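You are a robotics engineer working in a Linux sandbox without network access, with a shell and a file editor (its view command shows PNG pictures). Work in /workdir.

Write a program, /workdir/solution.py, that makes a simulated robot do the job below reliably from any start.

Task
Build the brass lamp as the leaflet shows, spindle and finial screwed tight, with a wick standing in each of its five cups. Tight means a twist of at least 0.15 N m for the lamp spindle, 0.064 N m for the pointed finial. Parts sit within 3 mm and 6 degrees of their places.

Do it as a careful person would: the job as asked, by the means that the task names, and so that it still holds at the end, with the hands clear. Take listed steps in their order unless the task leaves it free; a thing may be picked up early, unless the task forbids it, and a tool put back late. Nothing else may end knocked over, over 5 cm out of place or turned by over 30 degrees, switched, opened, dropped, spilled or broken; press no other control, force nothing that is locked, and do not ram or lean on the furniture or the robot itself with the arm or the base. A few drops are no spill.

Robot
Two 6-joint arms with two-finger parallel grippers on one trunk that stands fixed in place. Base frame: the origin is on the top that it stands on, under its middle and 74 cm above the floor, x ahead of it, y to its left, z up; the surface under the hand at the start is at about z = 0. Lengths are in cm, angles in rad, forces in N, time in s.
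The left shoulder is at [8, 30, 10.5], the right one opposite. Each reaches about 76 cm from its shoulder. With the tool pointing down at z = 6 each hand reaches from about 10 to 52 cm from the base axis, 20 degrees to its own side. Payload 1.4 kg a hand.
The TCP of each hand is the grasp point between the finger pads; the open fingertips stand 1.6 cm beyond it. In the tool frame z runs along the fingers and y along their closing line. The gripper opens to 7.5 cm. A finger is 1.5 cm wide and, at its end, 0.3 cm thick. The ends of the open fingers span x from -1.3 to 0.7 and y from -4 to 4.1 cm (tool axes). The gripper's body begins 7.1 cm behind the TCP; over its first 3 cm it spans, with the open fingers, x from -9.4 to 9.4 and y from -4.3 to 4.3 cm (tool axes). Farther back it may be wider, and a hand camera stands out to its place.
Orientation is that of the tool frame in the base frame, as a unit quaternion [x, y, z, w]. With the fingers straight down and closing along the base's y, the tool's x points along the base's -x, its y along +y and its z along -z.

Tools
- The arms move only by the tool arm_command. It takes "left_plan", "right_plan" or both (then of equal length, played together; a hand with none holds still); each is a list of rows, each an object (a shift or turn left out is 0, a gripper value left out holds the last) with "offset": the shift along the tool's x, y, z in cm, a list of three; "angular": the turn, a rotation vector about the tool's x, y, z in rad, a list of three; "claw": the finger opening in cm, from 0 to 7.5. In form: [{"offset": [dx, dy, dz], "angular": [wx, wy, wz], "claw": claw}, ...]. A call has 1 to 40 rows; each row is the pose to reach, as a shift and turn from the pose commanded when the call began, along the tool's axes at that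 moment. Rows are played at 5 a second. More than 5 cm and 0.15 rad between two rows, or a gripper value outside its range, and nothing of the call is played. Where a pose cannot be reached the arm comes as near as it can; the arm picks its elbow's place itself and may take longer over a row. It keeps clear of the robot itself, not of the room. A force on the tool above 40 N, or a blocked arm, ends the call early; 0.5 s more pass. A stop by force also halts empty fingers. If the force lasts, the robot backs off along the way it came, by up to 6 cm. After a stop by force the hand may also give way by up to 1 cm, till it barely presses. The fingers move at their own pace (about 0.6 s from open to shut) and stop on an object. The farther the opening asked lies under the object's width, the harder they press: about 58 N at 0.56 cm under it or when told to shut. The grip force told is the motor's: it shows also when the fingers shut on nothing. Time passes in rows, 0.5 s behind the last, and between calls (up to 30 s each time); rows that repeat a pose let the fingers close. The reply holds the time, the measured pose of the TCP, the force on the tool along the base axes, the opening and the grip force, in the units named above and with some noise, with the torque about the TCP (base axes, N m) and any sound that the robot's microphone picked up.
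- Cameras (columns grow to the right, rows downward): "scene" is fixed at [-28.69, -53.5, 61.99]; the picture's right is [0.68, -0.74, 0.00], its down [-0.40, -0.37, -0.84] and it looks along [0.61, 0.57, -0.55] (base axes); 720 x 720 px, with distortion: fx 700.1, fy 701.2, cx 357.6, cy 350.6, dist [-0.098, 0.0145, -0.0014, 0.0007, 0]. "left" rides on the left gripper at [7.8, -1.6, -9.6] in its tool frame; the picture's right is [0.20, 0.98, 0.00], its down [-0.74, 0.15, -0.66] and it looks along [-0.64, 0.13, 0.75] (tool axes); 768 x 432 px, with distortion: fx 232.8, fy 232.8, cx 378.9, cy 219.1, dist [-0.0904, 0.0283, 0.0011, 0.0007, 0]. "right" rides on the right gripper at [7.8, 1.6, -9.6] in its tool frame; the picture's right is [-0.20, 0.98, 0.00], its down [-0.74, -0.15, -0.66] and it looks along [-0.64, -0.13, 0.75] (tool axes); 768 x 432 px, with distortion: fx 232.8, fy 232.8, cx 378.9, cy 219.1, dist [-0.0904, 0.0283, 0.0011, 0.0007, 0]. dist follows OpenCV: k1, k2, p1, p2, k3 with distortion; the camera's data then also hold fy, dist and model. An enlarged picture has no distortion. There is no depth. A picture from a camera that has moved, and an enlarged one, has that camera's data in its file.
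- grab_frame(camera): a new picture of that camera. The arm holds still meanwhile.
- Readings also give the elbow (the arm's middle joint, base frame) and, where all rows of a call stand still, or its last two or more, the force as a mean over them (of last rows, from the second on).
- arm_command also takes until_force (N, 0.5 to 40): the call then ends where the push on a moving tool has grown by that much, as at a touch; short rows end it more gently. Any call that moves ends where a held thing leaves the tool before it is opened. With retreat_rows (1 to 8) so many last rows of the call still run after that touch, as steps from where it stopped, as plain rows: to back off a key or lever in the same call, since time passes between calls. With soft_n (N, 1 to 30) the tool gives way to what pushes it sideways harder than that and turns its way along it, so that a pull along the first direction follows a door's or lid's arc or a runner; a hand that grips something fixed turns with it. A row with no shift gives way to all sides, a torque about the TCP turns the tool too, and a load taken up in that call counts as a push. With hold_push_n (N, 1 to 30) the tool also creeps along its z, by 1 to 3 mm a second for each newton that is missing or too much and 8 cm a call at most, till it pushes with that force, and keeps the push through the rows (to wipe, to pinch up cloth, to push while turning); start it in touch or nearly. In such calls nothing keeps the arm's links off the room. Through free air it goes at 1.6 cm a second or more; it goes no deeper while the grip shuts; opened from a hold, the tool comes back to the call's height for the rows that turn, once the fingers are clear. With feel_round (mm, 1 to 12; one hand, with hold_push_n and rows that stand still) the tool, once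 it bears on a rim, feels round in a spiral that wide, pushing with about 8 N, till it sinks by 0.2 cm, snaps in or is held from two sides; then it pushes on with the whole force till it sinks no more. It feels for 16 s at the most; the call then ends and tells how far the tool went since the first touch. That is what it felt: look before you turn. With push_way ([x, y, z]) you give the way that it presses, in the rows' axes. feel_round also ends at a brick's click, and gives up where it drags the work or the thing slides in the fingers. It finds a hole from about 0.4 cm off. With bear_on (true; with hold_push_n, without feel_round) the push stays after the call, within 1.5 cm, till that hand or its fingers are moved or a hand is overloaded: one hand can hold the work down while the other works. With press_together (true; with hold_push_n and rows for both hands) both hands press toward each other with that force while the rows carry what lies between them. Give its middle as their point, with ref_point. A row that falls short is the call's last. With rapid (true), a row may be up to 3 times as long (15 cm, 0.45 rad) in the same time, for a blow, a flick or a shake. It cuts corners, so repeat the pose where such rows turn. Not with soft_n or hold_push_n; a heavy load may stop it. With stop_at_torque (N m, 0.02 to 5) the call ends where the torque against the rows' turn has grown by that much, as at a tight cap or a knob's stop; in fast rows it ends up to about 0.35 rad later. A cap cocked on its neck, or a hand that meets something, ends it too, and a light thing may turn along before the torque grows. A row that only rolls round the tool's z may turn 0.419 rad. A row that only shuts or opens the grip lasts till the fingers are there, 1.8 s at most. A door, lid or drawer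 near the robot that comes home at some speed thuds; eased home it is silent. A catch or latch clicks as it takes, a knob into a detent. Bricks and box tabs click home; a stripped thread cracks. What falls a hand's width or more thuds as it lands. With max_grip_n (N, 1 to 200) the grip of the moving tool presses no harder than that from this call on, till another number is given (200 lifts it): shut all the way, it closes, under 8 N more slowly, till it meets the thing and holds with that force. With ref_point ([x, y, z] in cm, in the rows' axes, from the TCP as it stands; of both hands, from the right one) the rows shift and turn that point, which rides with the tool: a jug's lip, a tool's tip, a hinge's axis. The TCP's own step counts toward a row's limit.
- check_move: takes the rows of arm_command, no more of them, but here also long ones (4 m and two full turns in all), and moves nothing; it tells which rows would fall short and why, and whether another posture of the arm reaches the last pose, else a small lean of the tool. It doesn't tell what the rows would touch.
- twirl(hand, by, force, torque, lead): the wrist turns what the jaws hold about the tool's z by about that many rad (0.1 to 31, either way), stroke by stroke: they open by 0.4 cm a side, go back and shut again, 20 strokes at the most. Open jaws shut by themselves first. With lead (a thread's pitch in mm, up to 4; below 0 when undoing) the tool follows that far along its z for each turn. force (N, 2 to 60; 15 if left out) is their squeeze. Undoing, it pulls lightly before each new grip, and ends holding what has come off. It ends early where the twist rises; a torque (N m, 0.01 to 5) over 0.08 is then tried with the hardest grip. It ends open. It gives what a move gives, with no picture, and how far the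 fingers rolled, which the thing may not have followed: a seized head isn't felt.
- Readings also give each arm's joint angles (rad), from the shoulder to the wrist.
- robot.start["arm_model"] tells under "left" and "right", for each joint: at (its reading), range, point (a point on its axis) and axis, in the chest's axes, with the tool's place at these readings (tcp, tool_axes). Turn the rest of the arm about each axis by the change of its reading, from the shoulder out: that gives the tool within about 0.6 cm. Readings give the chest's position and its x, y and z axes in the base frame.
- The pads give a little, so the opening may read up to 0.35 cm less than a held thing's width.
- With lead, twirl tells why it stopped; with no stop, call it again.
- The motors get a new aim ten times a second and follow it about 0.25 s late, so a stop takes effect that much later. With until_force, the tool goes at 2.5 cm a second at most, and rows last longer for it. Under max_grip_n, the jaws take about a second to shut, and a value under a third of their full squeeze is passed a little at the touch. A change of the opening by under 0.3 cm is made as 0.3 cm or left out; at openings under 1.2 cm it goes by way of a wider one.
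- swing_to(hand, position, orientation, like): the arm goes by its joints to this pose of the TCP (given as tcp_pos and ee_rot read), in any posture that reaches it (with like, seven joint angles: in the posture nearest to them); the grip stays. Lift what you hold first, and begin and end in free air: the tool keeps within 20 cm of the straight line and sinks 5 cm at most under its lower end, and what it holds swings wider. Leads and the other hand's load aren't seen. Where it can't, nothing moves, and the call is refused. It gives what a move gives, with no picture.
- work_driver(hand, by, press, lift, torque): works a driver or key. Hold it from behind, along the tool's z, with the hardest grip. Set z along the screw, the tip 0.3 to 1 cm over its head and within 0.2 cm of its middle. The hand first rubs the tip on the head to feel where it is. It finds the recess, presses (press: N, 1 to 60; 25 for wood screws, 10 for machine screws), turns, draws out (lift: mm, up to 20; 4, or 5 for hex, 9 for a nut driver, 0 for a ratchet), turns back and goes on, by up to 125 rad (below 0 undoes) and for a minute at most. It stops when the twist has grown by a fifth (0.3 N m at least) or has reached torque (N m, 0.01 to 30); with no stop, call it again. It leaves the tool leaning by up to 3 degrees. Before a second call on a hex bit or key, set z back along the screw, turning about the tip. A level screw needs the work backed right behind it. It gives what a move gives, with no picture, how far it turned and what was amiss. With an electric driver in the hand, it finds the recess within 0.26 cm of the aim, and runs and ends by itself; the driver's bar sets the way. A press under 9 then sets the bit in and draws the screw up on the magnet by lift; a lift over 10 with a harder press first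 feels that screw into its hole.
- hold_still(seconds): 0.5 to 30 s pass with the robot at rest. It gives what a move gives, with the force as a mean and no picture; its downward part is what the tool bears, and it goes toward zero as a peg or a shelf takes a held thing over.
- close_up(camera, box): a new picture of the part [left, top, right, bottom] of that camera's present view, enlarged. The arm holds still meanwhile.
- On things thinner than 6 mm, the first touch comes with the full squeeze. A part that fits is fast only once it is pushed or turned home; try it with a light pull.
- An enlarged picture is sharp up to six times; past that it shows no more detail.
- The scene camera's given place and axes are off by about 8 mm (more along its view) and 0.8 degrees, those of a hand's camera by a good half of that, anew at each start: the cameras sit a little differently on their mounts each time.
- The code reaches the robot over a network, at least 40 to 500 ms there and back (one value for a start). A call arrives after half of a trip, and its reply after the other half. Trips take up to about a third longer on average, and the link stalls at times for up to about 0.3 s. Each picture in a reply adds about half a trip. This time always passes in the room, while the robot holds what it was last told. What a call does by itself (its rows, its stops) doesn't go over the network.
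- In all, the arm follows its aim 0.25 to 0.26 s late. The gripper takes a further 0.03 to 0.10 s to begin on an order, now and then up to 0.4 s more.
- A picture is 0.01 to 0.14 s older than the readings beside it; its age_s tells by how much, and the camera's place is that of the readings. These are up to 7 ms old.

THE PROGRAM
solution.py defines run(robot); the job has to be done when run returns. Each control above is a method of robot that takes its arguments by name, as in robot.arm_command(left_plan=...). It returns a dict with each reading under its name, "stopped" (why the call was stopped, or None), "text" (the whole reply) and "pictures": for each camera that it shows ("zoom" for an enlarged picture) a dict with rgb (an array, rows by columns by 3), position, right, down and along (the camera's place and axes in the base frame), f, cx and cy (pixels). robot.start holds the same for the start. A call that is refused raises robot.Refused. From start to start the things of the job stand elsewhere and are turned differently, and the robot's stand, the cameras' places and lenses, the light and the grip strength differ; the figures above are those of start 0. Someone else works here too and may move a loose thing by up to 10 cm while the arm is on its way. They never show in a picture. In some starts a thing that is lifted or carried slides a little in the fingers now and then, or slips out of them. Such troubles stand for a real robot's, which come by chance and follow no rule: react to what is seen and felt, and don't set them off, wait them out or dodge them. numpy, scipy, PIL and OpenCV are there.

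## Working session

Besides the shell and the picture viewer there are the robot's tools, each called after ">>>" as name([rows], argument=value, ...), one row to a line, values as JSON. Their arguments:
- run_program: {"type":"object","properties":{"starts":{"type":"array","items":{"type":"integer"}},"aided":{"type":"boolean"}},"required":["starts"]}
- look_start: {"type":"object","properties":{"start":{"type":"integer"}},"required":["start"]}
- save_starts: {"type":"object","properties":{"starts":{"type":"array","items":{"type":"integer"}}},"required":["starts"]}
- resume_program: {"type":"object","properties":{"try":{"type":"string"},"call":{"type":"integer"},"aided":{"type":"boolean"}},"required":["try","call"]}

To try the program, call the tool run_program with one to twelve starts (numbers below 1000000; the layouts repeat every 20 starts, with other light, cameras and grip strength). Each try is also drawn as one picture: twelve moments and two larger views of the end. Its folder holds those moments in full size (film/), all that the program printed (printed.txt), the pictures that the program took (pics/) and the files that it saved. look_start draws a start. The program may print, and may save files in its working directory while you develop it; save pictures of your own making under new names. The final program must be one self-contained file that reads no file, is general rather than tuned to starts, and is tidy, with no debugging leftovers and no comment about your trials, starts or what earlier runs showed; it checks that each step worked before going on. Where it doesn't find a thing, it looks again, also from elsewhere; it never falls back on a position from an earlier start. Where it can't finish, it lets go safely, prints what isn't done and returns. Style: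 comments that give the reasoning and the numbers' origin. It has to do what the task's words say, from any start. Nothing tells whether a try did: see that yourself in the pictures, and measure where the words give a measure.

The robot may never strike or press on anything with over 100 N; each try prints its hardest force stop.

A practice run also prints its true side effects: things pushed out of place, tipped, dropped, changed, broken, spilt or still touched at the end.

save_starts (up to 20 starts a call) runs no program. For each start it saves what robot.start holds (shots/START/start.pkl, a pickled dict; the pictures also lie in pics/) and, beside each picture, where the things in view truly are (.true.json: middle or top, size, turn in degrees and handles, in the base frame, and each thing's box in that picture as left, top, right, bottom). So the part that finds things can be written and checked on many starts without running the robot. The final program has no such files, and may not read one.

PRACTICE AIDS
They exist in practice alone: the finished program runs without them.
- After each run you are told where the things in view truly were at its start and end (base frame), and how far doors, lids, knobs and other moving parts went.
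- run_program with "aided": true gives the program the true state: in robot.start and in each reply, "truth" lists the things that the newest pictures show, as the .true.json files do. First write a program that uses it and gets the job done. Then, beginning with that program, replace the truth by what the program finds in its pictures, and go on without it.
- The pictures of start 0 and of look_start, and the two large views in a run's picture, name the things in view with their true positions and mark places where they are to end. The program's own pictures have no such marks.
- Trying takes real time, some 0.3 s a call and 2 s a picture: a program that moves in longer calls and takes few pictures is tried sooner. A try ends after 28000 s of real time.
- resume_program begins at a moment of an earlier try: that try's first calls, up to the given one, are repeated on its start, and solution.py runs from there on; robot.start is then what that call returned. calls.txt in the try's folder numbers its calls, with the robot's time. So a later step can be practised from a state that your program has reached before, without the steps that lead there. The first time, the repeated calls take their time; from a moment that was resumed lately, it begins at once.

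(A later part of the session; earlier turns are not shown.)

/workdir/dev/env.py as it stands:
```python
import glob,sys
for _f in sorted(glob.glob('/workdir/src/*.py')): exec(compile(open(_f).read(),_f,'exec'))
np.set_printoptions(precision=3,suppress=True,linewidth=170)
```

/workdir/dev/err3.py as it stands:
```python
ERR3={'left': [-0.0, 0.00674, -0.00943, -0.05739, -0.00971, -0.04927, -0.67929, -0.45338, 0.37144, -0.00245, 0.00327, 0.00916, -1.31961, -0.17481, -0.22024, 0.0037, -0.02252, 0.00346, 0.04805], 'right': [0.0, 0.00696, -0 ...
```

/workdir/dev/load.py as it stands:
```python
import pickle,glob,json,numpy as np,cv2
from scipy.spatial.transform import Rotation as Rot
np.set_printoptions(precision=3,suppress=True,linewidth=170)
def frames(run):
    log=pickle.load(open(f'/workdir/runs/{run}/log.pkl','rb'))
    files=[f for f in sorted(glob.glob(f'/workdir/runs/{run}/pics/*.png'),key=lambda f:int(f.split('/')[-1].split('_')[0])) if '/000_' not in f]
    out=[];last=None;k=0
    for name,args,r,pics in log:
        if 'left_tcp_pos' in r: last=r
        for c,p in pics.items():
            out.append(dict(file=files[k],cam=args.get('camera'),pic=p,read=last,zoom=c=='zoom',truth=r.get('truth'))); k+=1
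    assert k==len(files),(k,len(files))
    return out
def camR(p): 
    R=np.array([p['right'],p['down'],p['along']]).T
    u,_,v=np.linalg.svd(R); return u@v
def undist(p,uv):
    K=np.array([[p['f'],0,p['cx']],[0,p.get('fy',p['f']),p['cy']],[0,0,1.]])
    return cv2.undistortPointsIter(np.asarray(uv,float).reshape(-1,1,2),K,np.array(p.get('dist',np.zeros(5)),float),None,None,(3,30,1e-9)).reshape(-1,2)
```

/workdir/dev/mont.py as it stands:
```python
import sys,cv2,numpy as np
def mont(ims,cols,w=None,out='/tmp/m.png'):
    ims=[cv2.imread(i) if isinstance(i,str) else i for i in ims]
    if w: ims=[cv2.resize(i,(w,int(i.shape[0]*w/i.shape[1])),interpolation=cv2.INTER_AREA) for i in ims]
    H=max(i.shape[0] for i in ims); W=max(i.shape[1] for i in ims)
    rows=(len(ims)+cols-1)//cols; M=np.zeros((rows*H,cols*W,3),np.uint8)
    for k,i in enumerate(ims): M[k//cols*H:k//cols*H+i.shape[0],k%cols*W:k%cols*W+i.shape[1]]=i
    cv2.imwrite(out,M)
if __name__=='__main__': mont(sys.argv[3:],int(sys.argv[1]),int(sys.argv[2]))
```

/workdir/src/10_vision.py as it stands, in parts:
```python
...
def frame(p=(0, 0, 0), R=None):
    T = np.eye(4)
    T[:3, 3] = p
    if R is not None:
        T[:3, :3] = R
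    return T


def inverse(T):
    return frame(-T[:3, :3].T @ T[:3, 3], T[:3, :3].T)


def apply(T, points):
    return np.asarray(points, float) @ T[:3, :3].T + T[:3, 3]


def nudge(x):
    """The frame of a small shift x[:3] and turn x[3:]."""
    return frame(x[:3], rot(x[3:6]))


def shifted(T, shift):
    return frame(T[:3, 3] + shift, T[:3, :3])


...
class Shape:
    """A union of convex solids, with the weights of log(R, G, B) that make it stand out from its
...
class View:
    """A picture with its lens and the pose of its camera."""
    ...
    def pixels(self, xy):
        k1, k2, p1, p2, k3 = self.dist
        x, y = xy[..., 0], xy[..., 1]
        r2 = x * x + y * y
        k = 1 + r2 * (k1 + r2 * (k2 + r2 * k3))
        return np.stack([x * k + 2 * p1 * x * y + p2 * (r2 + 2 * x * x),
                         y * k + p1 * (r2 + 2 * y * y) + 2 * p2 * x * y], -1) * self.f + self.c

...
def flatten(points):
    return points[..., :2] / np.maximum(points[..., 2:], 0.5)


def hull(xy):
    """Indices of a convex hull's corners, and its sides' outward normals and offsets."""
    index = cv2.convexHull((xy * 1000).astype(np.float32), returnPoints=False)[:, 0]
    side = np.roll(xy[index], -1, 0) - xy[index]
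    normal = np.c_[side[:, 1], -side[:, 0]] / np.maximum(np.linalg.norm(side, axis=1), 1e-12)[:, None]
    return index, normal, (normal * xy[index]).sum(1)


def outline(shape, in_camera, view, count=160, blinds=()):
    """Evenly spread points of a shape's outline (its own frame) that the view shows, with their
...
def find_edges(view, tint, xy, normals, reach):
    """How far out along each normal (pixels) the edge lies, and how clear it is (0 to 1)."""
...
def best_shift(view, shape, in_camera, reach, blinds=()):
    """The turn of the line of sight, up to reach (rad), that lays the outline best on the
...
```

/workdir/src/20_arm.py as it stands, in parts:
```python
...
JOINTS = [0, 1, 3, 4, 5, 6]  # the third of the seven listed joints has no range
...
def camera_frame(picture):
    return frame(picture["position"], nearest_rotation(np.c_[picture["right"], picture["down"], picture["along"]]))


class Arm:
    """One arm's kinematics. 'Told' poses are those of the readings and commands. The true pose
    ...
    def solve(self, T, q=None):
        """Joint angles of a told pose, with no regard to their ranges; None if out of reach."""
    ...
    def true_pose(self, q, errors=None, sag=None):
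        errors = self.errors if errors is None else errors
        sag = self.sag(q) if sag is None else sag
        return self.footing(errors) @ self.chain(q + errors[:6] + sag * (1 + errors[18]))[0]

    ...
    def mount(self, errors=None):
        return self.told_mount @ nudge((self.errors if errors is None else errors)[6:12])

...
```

```bash
cd /workdir; cat > dev/off.py <<'E'
exec(open('/workdir/dev/env.py').read())
import pickle,time,sys
sys.path.insert(0,'/workdir/dev')
import load
from mont import mont
from scipy.optimize import least_squares
exec(open('/workdir/dev/err3.py').read())
st=pickle.load(open('/workdir/shots/3/start.pkl','rb'))
A={h:Arm(h,st) for h in ('left','right')}
for h in A: A[h].errors=np.array(ERR3[h])
def qof(a,read):
    return a.solve(frame(read[a.side+'_tcp_pos'],Rotation.from_quat(read[a.side+'_ee_rot']).as_matrix()),np.array(read[a.side+'_joint angles'])[JOINTS])
def mkview(f,A=A):
    a=A[f['cam']]; told=camera_frame(f['pic'])@inverse(a.told_mount); q=a.solve(told,np.array(f['read'][a.side+'_joint angles'])[JOINTS])
    v=View(dict(f['pic'],rgb=cv2.imread(f['file'])[:,:,::-1]),a.true_pose(q)@a.mount()); v.q=q; v.arm=a; v.gap=f['read'][a.side+'_finger_gap']; v.f_=f; return v
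def drawc(v,shape,C,col=(0,255,0),im=None,r=10,blinds=()):
    im=v.rgb[:,:,::-1].astype(np.uint8).copy() if im is None else im
    p,n=outline(shape,C,v,300,blinds)
    if len(p):
        for u in v.pixels(flatten(apply(C,p))): cv2.circle(im,tuple((u*16).astype(int).tolist()),r,col,-1,cv2.LINE_AA,4)
    return im
def draw(v,shape,T,col=(0,255,0),im=None,r=10): return drawc(v,shape,inverse(v.pose)@T,col,im,r)
def sdist(shape,C,xy):
    return np.min([(xy@a.T-b).max(1) for _,a,b in (hull(flatten(apply(C,s))) for s in shape.solids)],0)
def fitmodel(model,x0,prior,spread,reaches=(12,8,5,4,3),count=200,verbose=True):
    """model(x) -> list of (view, shape, C, blinds)"""
    x=np.array(x0,float); spread=np.array(spread,float)
    for reach in reaches:
        obs=[]
        for v,s,C,bl in model(x):
            p,n=outline(s,C,v,count,bl)
            if not len(p): obs.append(None); continue
            xy=flatten(apply(C,p)); m,w=find_edges(v,s.tint,xy,n,reach); obs.append((xy+n*m[:,None]/v.f[0],w))
        def res(x):
            return np.r_[np.hstack([sdist(s,C,o[0])*v.f[0]*o[1]/max(1,reach/4) for (v,s,C,bl),o in zip(model(x),obs) if o]),(x-prior)/spread]
        r=least_squares(res,x,x_scale=spread,loss='cauchy',f_scale=1.0,max_nfev=6,diff_step=None,jac=lambda x:(lambda r0:np.array([(res(x+d*spread*1e-2)-r0)/(s*1e-2) for d,s in zip(np.eye(len(x)),spread)]).T)(res(x))); x=r.x
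        if verbose: print(reach,round(r.cost,1),np.median(np.abs(r.fun[:-len(x)])).round(2))
    return x
E
cat > dev/t5.py <<'E'
exec(open('/workdir/dev/off.py').read())
F={int(f['file'].split('/')[-1][:3]):f for f in load.frames('007_start3')}
own=[mkview(F[k]) for k in (8,11,13,15,20,23,25,27)]
side=[mkview(F[k]) for k in (62,68,139,145,34,35)]
print([v.gap for v in own+side])
Z=[1.6,1.45,-0.6,-3.0,-5.0,-7.0]
def fingers(p,gap):
    P=[]
    for z,x0,x1,t,t0 in p.reshape(-1,5):
        P.append(np.array([[x0,gap/2,z],[x1,gap/2,z],[x1,gap/2+t,z],[x0,gap/2+t0,z]]))
    sol=[np.vstack(P[i:i+2]) for i in range(len(P)-1)]
    return Shape(sol+[s*[1,-1,1] for s in sol],(-.5,-.5,-.5))
p0=np.array([[1.6,-.4,.55,.2,.2],[1.45,-.6,.7,.3,.3],[-.9,-2.2,.7,.8,.6],[-3,-3.8,.7,1.8,.8],[-5,-6,.7,2.7,1]])
sp=np.array([[.001,.3,.2,.1,.1],[.1,.3,.001,.1,.1],[1,1,.3,.3,.2],[.001,1,.3,.5,.2],[.001,1,.3,.5,.2]])
n=p0.size
def model(x):
    out=[];M={}
    for k,h in enumerate(A): M[h]=A[h].told_mount@nudge(x[n+6*k:n+6*k+6])
    for v in own: out.append((v,fingers(x[:n],v.gap+x[n+12]),inverse(M[v.arm.side]),()))
    for k,v in enumerate(side):
        r=v.f_['read']; L=A['left']; T=L.true_pose(qof(L,r))@L.mount()@inverse(M['left'])
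        C=shifted(inverse(v.pose)@T,np.r_[x[n+13+2*k:n+15+2*k],0])
        out.append((v,fingers(x[:n],r['left_finger_gap']),C,[apply(inverse(M['right']),s) for s in fingers(x[:n],7.5).solids]))
    return out
prior=np.r_[p0.ravel(),np.zeros(13+12)]; spread=np.r_[sp.ravel(),([.4]*3+[.007]*3)*2,.05,[.15]*12]
x=prior.copy()
for k,h in enumerate(A):
    v=own[4*k+2]; C,sc=best_shift(v,fingers(p0,v.gap),inverse(A[h].told_mount),0.08); d=inverse(A[h].told_mount)@inverse(C); x[n+6*k:n+6*k+3]=d[:3,3]; print(sc,d[:3,3])
x=fitmodel(model,x,prior,spread,(30,20,12,8,5,4,3))
print(x[:n].reshape(-1,5)); print(x[n:n+12].reshape(2,6),x[n+12],x[n+13:])
print([A[h].errors[6:12] for h in A])
mont([drawc(v,s,C,blinds=b,r=14)[::-1,::-1] for v,s,C,b in [model(x)[k] for k in (0,2,3,5,7,8,10,11,12)]],3,620)
E
time python3 dev/t5.py
```

```text
[7.5, 5.01, 2.5, 0.0, 7.5, 5.01, 2.5, 0.0, 7.47, 7.47, 7.47, 7.47, 7.47, 7.47]
0.7917231321334839 [-0.64 -0.64  0.  ]
0.5310335159301758 [-0.394 -0.732  0.   ]
30 208.4 0.34
20 182.6 0.32
12 222.2 0.32
8 272.9 0.39
5 363.3 0.53
4 434.6 0.65
3 408.0 0.59
[[ 1.6   -0.397  0.509  0.154  0.096]
 [ 1.375 -0.573  0.7    0.195 -0.055]
 [-1.379 -2.972  0.795  0.625  0.431]
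 [-3.    -4.382  0.837  1.27   1.465]
 [-5.    -6.818  0.845  2.095  1.003]]
[[-0.543 -0.707  0.406 -0.01  -0.01   0.001]
 [-0.6   -0.451  0.719  0.011  0.009  0.001]] 0.04216631473214301 [-0.184 -0.109 -0.032  0.024 -0.03  -0.046 -0.173 -0.156 -0.142 -0.114 -0.125 -0.096]
[array([-0.679, -0.453,  0.371, -0.002,  0.003,  0.009]), array([-0.386, -0.515,  0.664,  0.009, -0.002, -0.001])]
real	0m13.362s
user	0m15.358s
sys	0m0.180s
```

View /tmp/m.png

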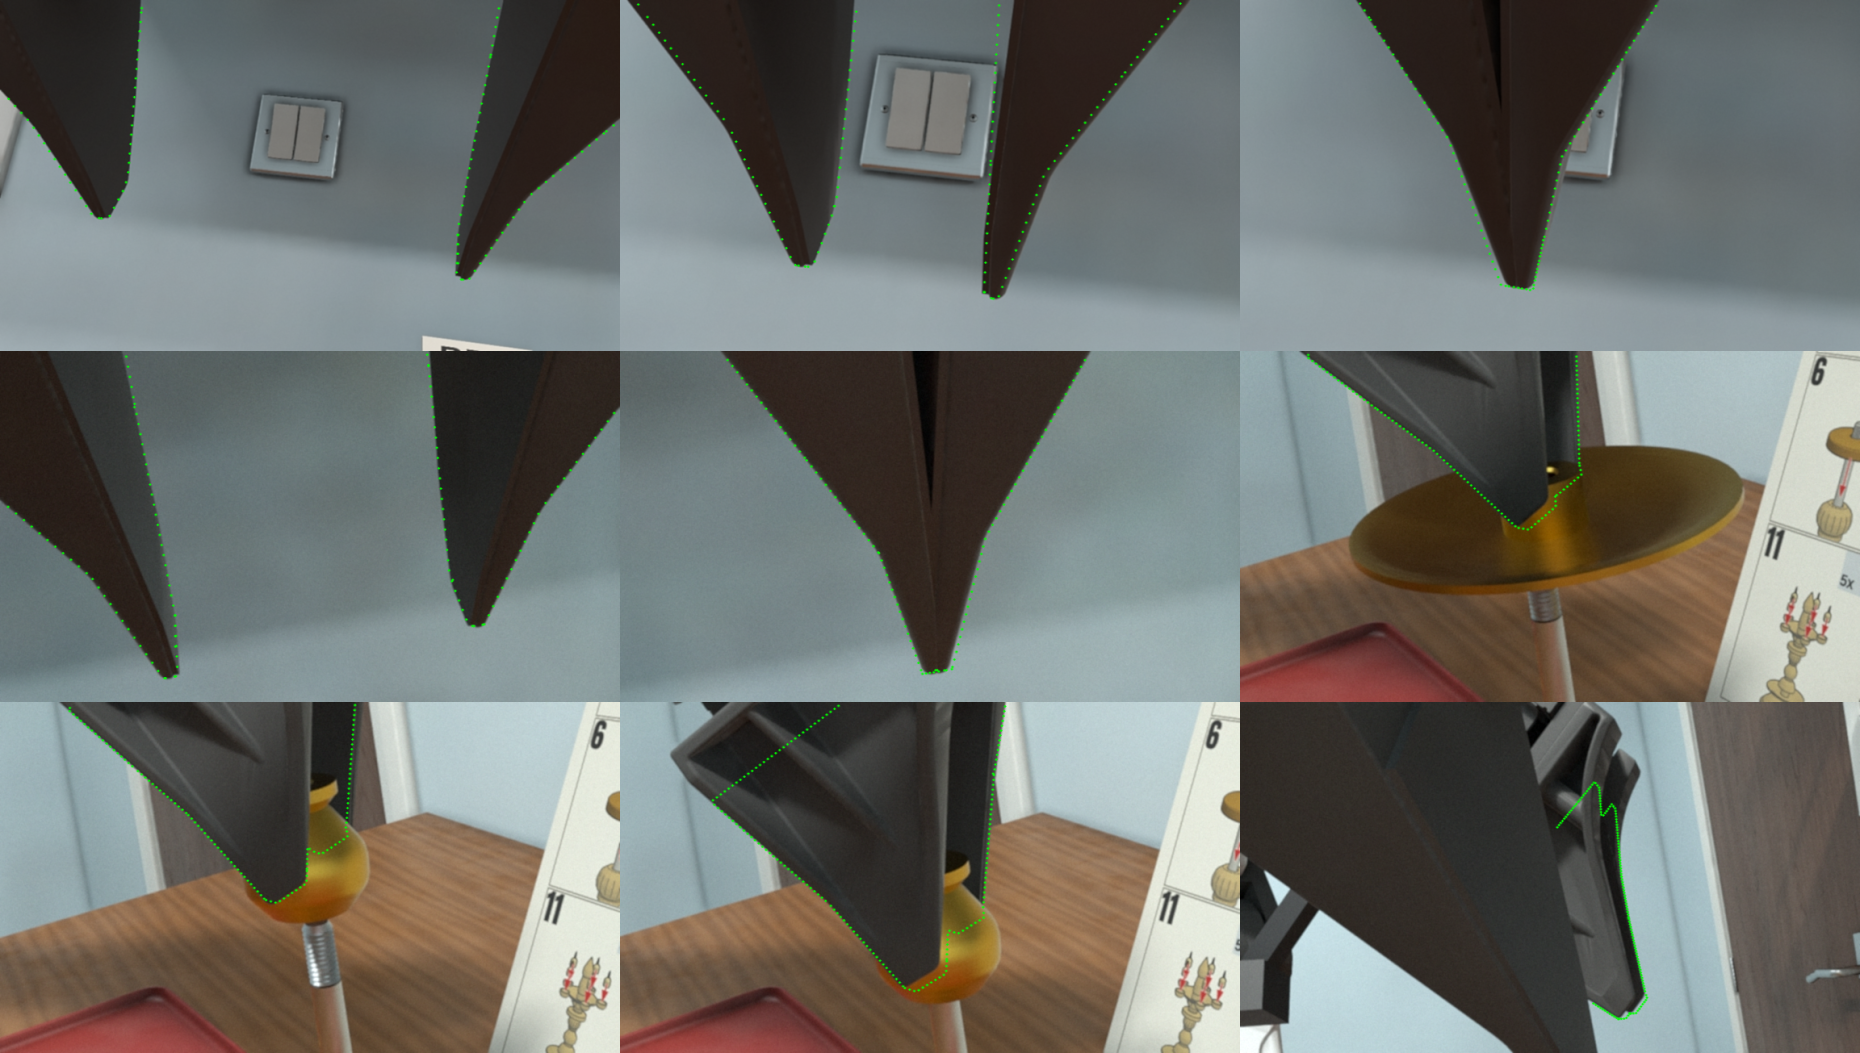

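```bash
cd /workdir; python3 - <<'E'
import sys; sys.path.insert(0,'dev')
import load,numpy as np
F={int(f['file'].split('/')[-1][:3]):f for f in load.frames('007_start3')}
for k in (8,11,13,15,20,23,25,27,50,54,63):
    p=F[k]['pic']; r=F[k]['read']; h=F[k]['cam']
    from scipy.spatial.transform import Rotation as R
    T=R.from_quat(r[h+'_ee_rot']).as_matrix()
    print(k,{a:np.round(p[a],2) for a in ('f','cx','cy','age_s') if a in p},T.T@np.array(p['along']),T.T@np.array(p['right']),T.T@(np.array(p['position'])-r[h+'_tcp_pos']),[a for a in p if a not in('f','cx','cy','age_s','position','right','down','along')])
E
sed -n 5,16p runs/007_start3/calls.txt | cut -c1-200
```

```text
8 {'f': np.float64(762.9), 'cx': np.float64(380.5), 'cy': np.float64(204.6), 'age_s': np.float64(0.02)} [-0.643  0.135  0.754] [ 0.204  0.979 -0.002] [ 7.665 -1.578 -9.626] []
11 {'f': np.float64(1010.9), 'cx': np.float64(365.7), 'cy': np.float64(200.4), 'age_s': np.float64(0.04)} [-0.642  0.135  0.754] [ 0.205  0.979 -0.   ] [ 7.655 -1.579 -9.634] []
13 {'f': np.float64(1123.3), 'cx': np.float64(356.5), 'cy': np.float64(198.5), 'age_s': np.float64(0.04)} [-0.644  0.135  0.753] [ 0.203  0.979 -0.002] [ 7.664 -1.608 -9.598] []
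15 {'f': np.float64(1184.9), 'cx': np.float64(349.7), 'cy': np.float64(197.4), 'age_s': np.float64(0.02)} [-0.643  0.135  0.754] [ 0.203  0.979 -0.002] [ 7.647 -1.608 -9.608] []
20 {'f': np.float64(717.4), 'cx': np.float64(335.9), 'cy': np.float64(166.7), 'age_s': np.float64(0.04)} [-0.643 -0.131  0.755] [-0.202  0.979 -0.002] [ 7.726  1.592 -9.617] []
23 {'f': np.float64(920.8), 'cx': np.float64(338.1), 'cy': np.float64(151.1), 'age_s': np.float64(0.02)} [-0.643 -0.132  0.755] [-0.202  0.979 -0.   ] [ 7.759  1.618 -9.604] []
25 {'f': np.float64(985.0), 'cx': np.float64(344.3), 'cy': np.float64(144.2), 'age_s': np.float64(0.04)} [-0.643 -0.132  0.754] [-0.201  0.979 -0.001] [ 7.756  1.624 -9.607] []
27 {'f': np.float64(1065.4), 'cx': np.float64(348.1), 'cy': np.float64(138.9), 'age_s': np.float64(0.03)} [-0.643 -0.132  0.754] [-0.202  0.979 -0.001] [ 7.744  1.617 -9.61 ] []
50 {'f': np.float64(801.8), 'cx': np.float64(330.5), 'cy': np.float64(374.8), 'age_s': np.float64(0.03)} [-0.64   0.135  0.757] [ 0.203  0.979 -0.003] [ 7.691 -1.663 -9.758] []
54 {'f': np.float64(801.8), 'cx': np.float64(330.5), 'cy': np.float64(374.8), 'age_s': np.float64(0.04)} [-0.641  0.131  0.756] [0.202 0.979 0.002] [ 7.76  -1.54  -9.769] []
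63 {'f': np.float64(801.8), 'cx': np.float64(330.5), 'cy': np.float64(374.8), 'age_s': np.float64(0.05)} [-0.643  0.135  0.754] [ 0.205  0.979 -0.   ] [ 7.734 -1.552 -9.701] []
5 7.7 s arm_command
6 8.8 s arm_command
7 9.0 s close_up
8 10.4 s arm_command
9 10.6 s close_up
10 12.0 s arm_command
11 12.2 s close_up
12 13.6 s arm_command
13 13.8 s close_up
14 15.6 s arm_command
15 17.9 s arm_command
16 19.0 s arm_command
```

```bash
cd /workdir; cat >> dev/t5.py <<'E'
pickle.dump(x,open('/tmp/fx.pkl','wb'))
mont([drawc(v,s,C,blinds=b,r=14)[::-1,::-1] for v,s,C,b in [model(x)[k] for k in (1,2,3,4,6,7)]],2)
E
sed -i 's/^x=fitmodel.*/x=fitmodel(model,x,prior,spread,(30,20,12,8,5,4,3),verbose=False)/' dev/t5.py; python3 dev/t5.py >/dev/null
```

```text
(no output)
```

View /tmp/m.png

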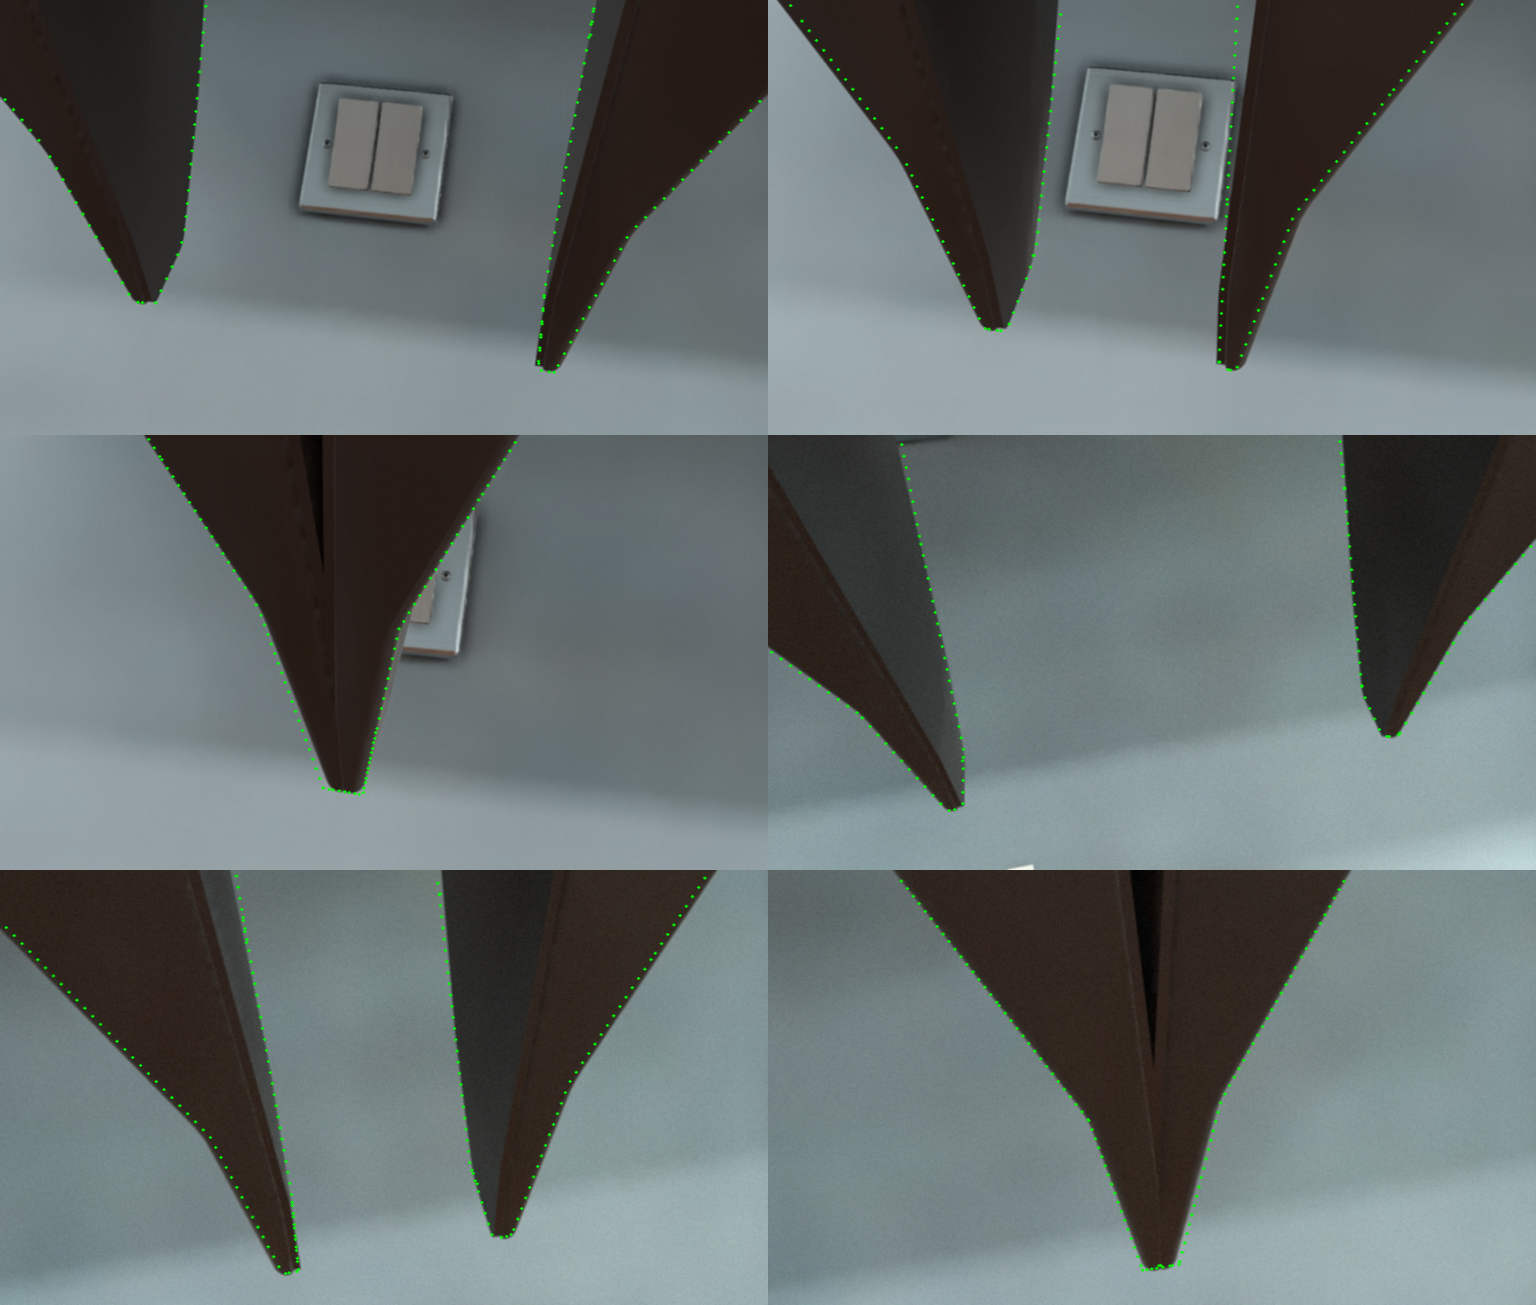

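```bash
cd /workdir; python3 - <<'E'
s=open('dev/t5.py').read()
s=s.replace("for z,x0,x1,t,t0 in p.reshape(-1,5):\n        P.append(np.array([[x0,gap/2,z],[x1,gap/2,z],[x1,gap/2+t,z],[x0,gap/2+t0,z]]))","for z,x0,x1,t,yi in p.reshape(-1,5):\n        P.append(np.array([[x0,gap/2+yi,z],[x1,gap/2+yi,z],[x1,gap/2+t,z],[x0,gap/2+min(t,yi+.5),z]]))")
s=s.replace("[[1.6,-.4,.55,.2,.2],[1.45,-.6,.7,.3,.3],[-.9,-2.2,.7,.8,.6],[-3,-3.8,.7,1.8,.8],[-5,-6,.7,2.7,1]]","[[1.6,-.4,.55,.2,0],[1.45,-.6,.7,.3,0],[-1.3,-2.9,.7,.7,.05],[-3,-4.4,.7,1.4,.1],[-5,-6.8,.7,2.2,.2]]")
s=s.replace("(8,11,13,15,20,23,25,27)","(8,11,13,20,23,25)").replace("own[4*k+2]","own[3*k+2]").replace("*2,.05,","*2,.0001,").replace("(1,2,3,4,6,7)","(0,1,2,3,5,8)")
open('dev/t5.py','w').write(s)
E
python3 dev/t5.py
```

```text
[7.5, 5.01, 2.5, 7.5, 5.01, 2.5, 7.47, 7.47, 7.47, 7.47, 7.47, 7.47]
0.8052880764007568 [-0.701 -0.526  0.   ]
0.7372586131095886 [-0.508 -0.395  0.   ]
[[ 1.6   -0.553  0.604  0.197  0.284]
 [ 1.377 -0.405  0.7    0.301 -0.014]
 [-1.272 -2.816  0.722  0.767  0.07 ]
 [-3.    -4.452  0.733  1.486  0.203]
 [-5.    -7.487  0.751  2.332  0.296]]
[[-0.749 -0.723  0.206 -0.009  0.006  0.007]
 [-0.547 -0.539  0.484  0.005  0.003 -0.002]] -4.627933301169199e-08 [ 0.025 -0.071  0.001 -0.052  0.03  -0.114  0.033 -0.076  0.052 -0.148  0.061 -0.143]
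[array([-0.679, -0.453,  0.371, -0.002,  0.003,  0.009]), array([-0.386, -0.515,  0.664,  0.009, -0.002, -0.001])]Traceback (most recent call last):
  File "/workdir/dev/t5.py", line 32, in <module>
    mont([drawc(v,s,C,blinds=b,r=14)[::-1,::-1] for v,s,C,b in [model(x)[k] for k in (0,2,3,5,7,8,10,11,12)]],3,620)
                                                                ~~~~~~~~^^^
IndexError: list index out of range
```

View /tmp/m.png

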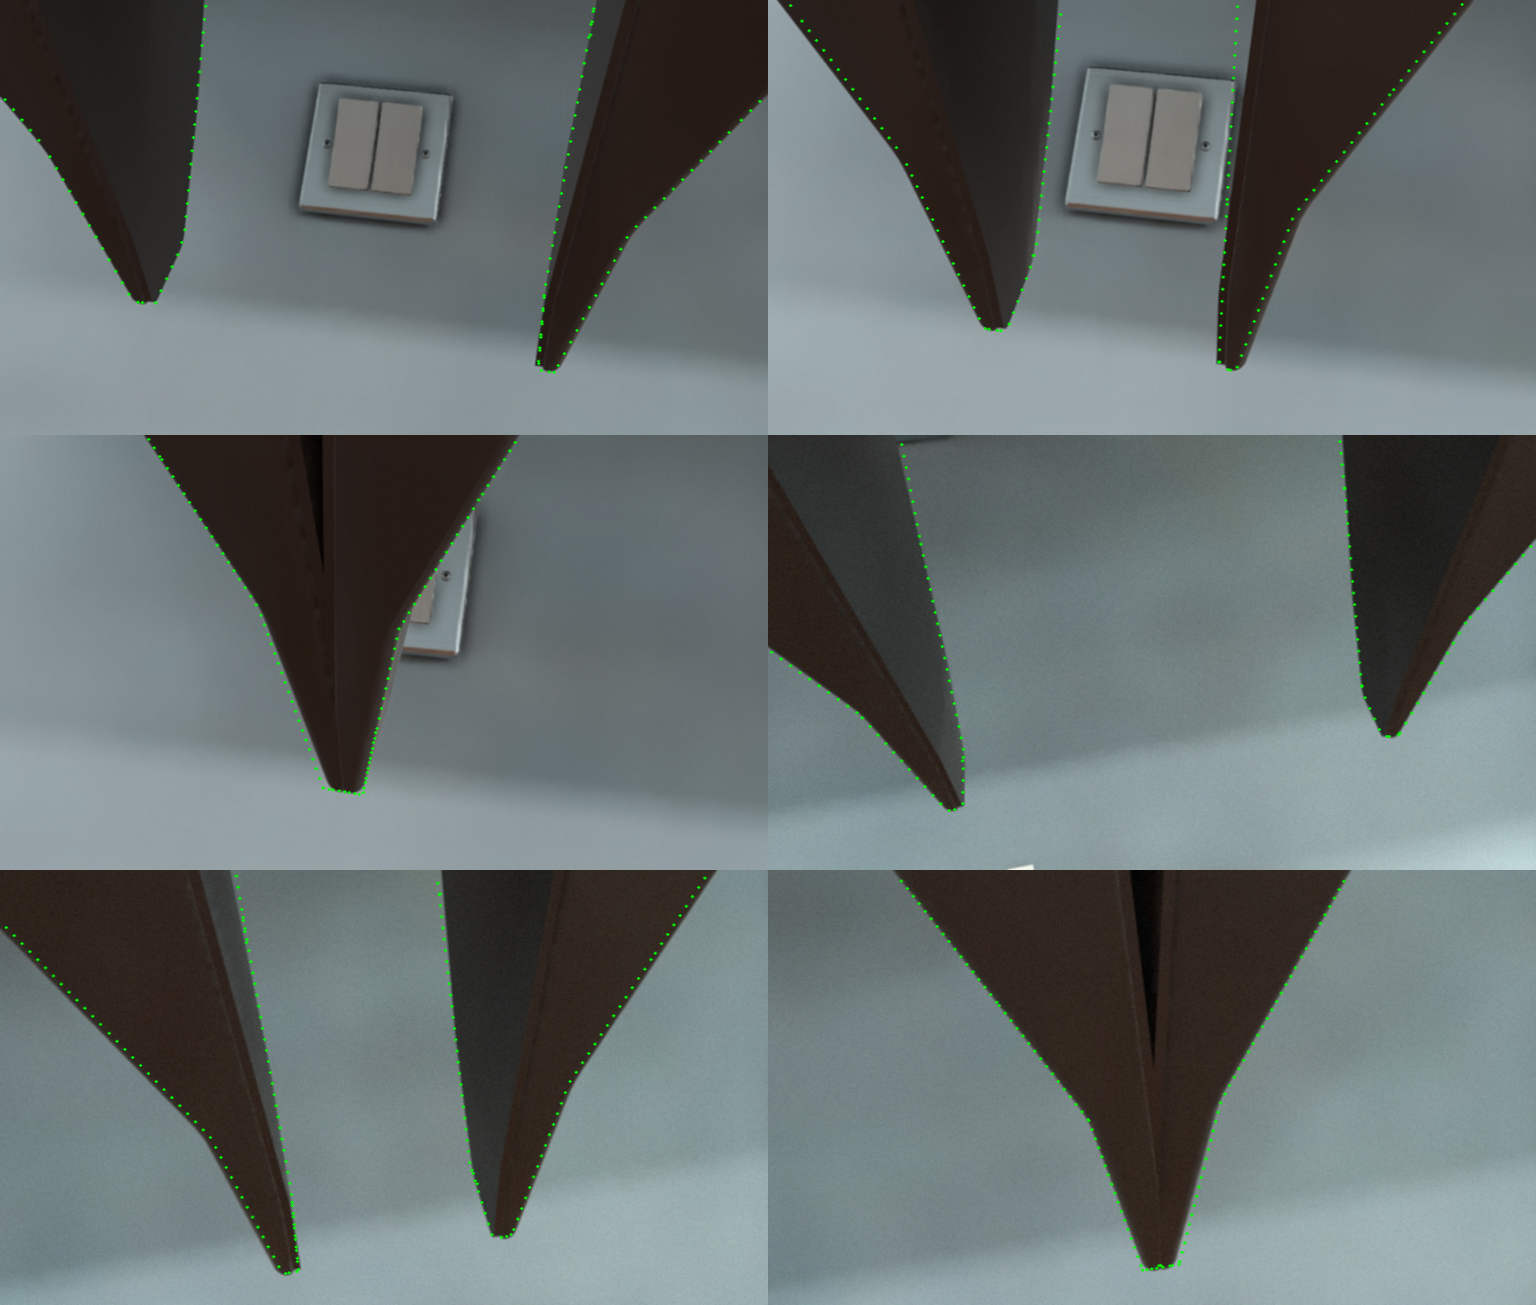

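```bash
cd /workdir; sed -i '/(0,2,3,5,7,8,10,11,12)/d' dev/t5.py; sed -i 's/^sp=.*/sp=np.array([[.001,.1,.1,.05,.003],[.1,.3,.001,.1,.02],[1,1,.3,.3,.2],[.001,1,.3,.5,.2],[.001,1,.3,.5,.2]])/' dev/t5.py; sed -i 's/,2)$/,3,620)/' dev/t5.py; python3 dev/t5.py
```

```text
[7.5, 5.01, 2.5, 7.5, 5.01, 2.5, 7.47, 7.47, 7.47, 7.47, 7.47, 7.47]
0.8052880764007568 [-0.701 -0.526  0.   ]
0.7372586131095886 [-0.508 -0.395  0.   ]
[[ 1.6   -0.351  0.183  0.189  0.028]
 [ 1.49  -0.412  0.7    0.282 -0.007]
 [-1.18  -2.847  0.694  0.767  0.068]
 [-3.    -4.608  0.701  1.524  0.215]
 [-5.    -7.653  0.711  2.378  0.285]]
[[-0.775 -0.732  0.293 -0.006  0.008  0.007]
 [-0.533 -0.562  0.561  0.006  0.003 -0.002]] -6.657245123614764e-09 [ 0.023 -0.067 -0.006 -0.058  0.028 -0.107  0.026 -0.075  0.063 -0.111  0.069 -0.116]
[array([-0.679, -0.453,  0.371, -0.002,  0.003,  0.009]), array([-0.386, -0.515,  0.664,  0.009, -0.002, -0.001])]
```

View /tmp/m.png

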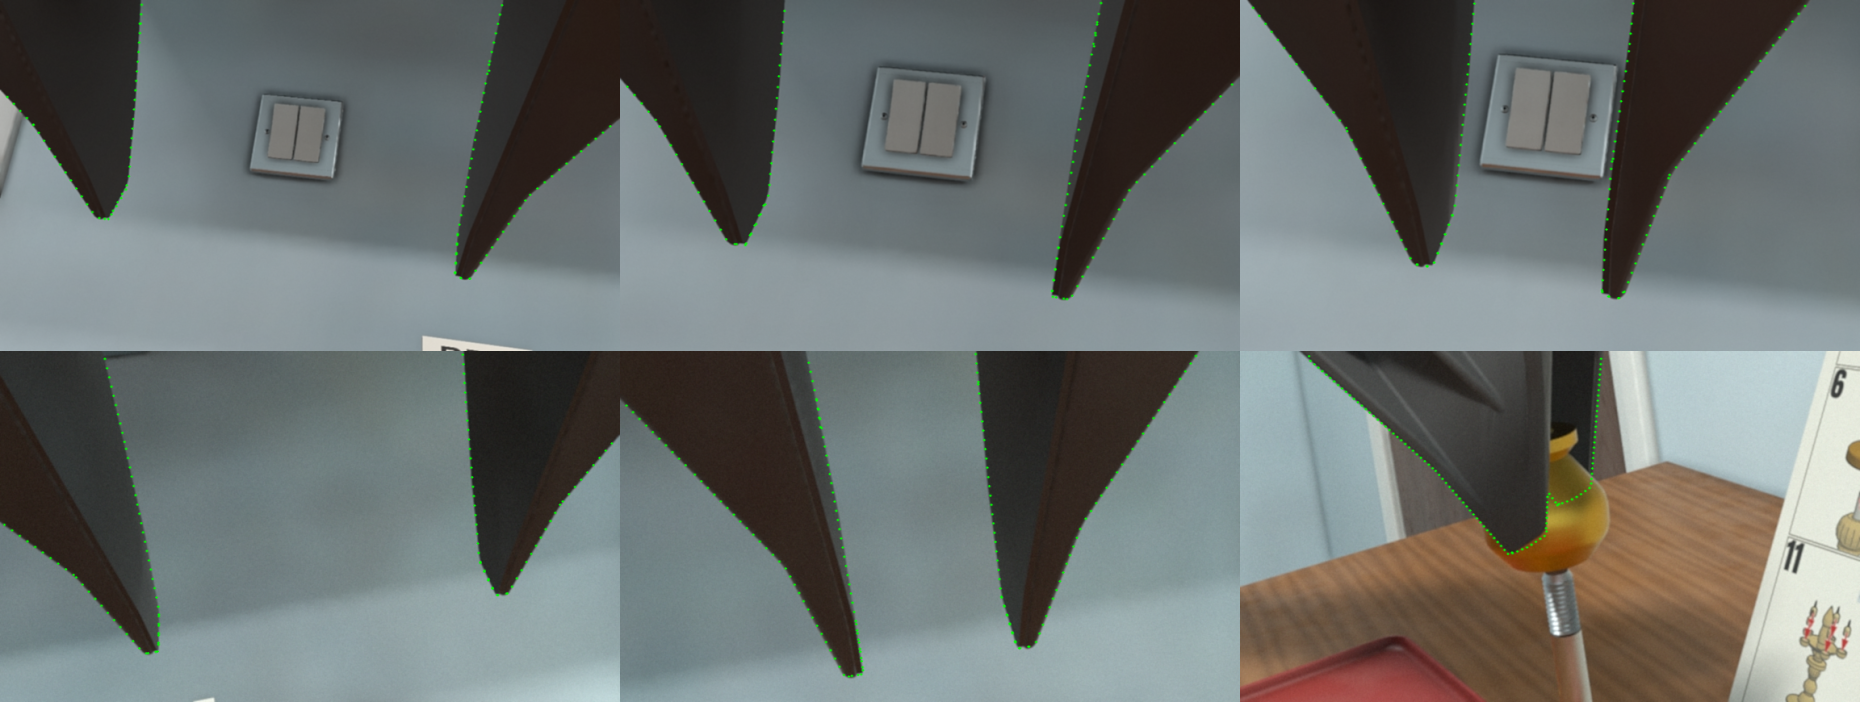

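```bash
cd /workdir; python3 - <<'E'
import sys; sys.path.insert(0,'dev')
from mont import mont
import cv2,load
F=load.frames('006_start3'); print(len(F))
mont([cv2.imread(F[k]['file'])[::-1,::-1] for k in (9,10,11,12,13,15,16,18,20,21,23,24,26,27,29,31,32,33) if k<len(F)],3,600)
E
```

```text
33
```

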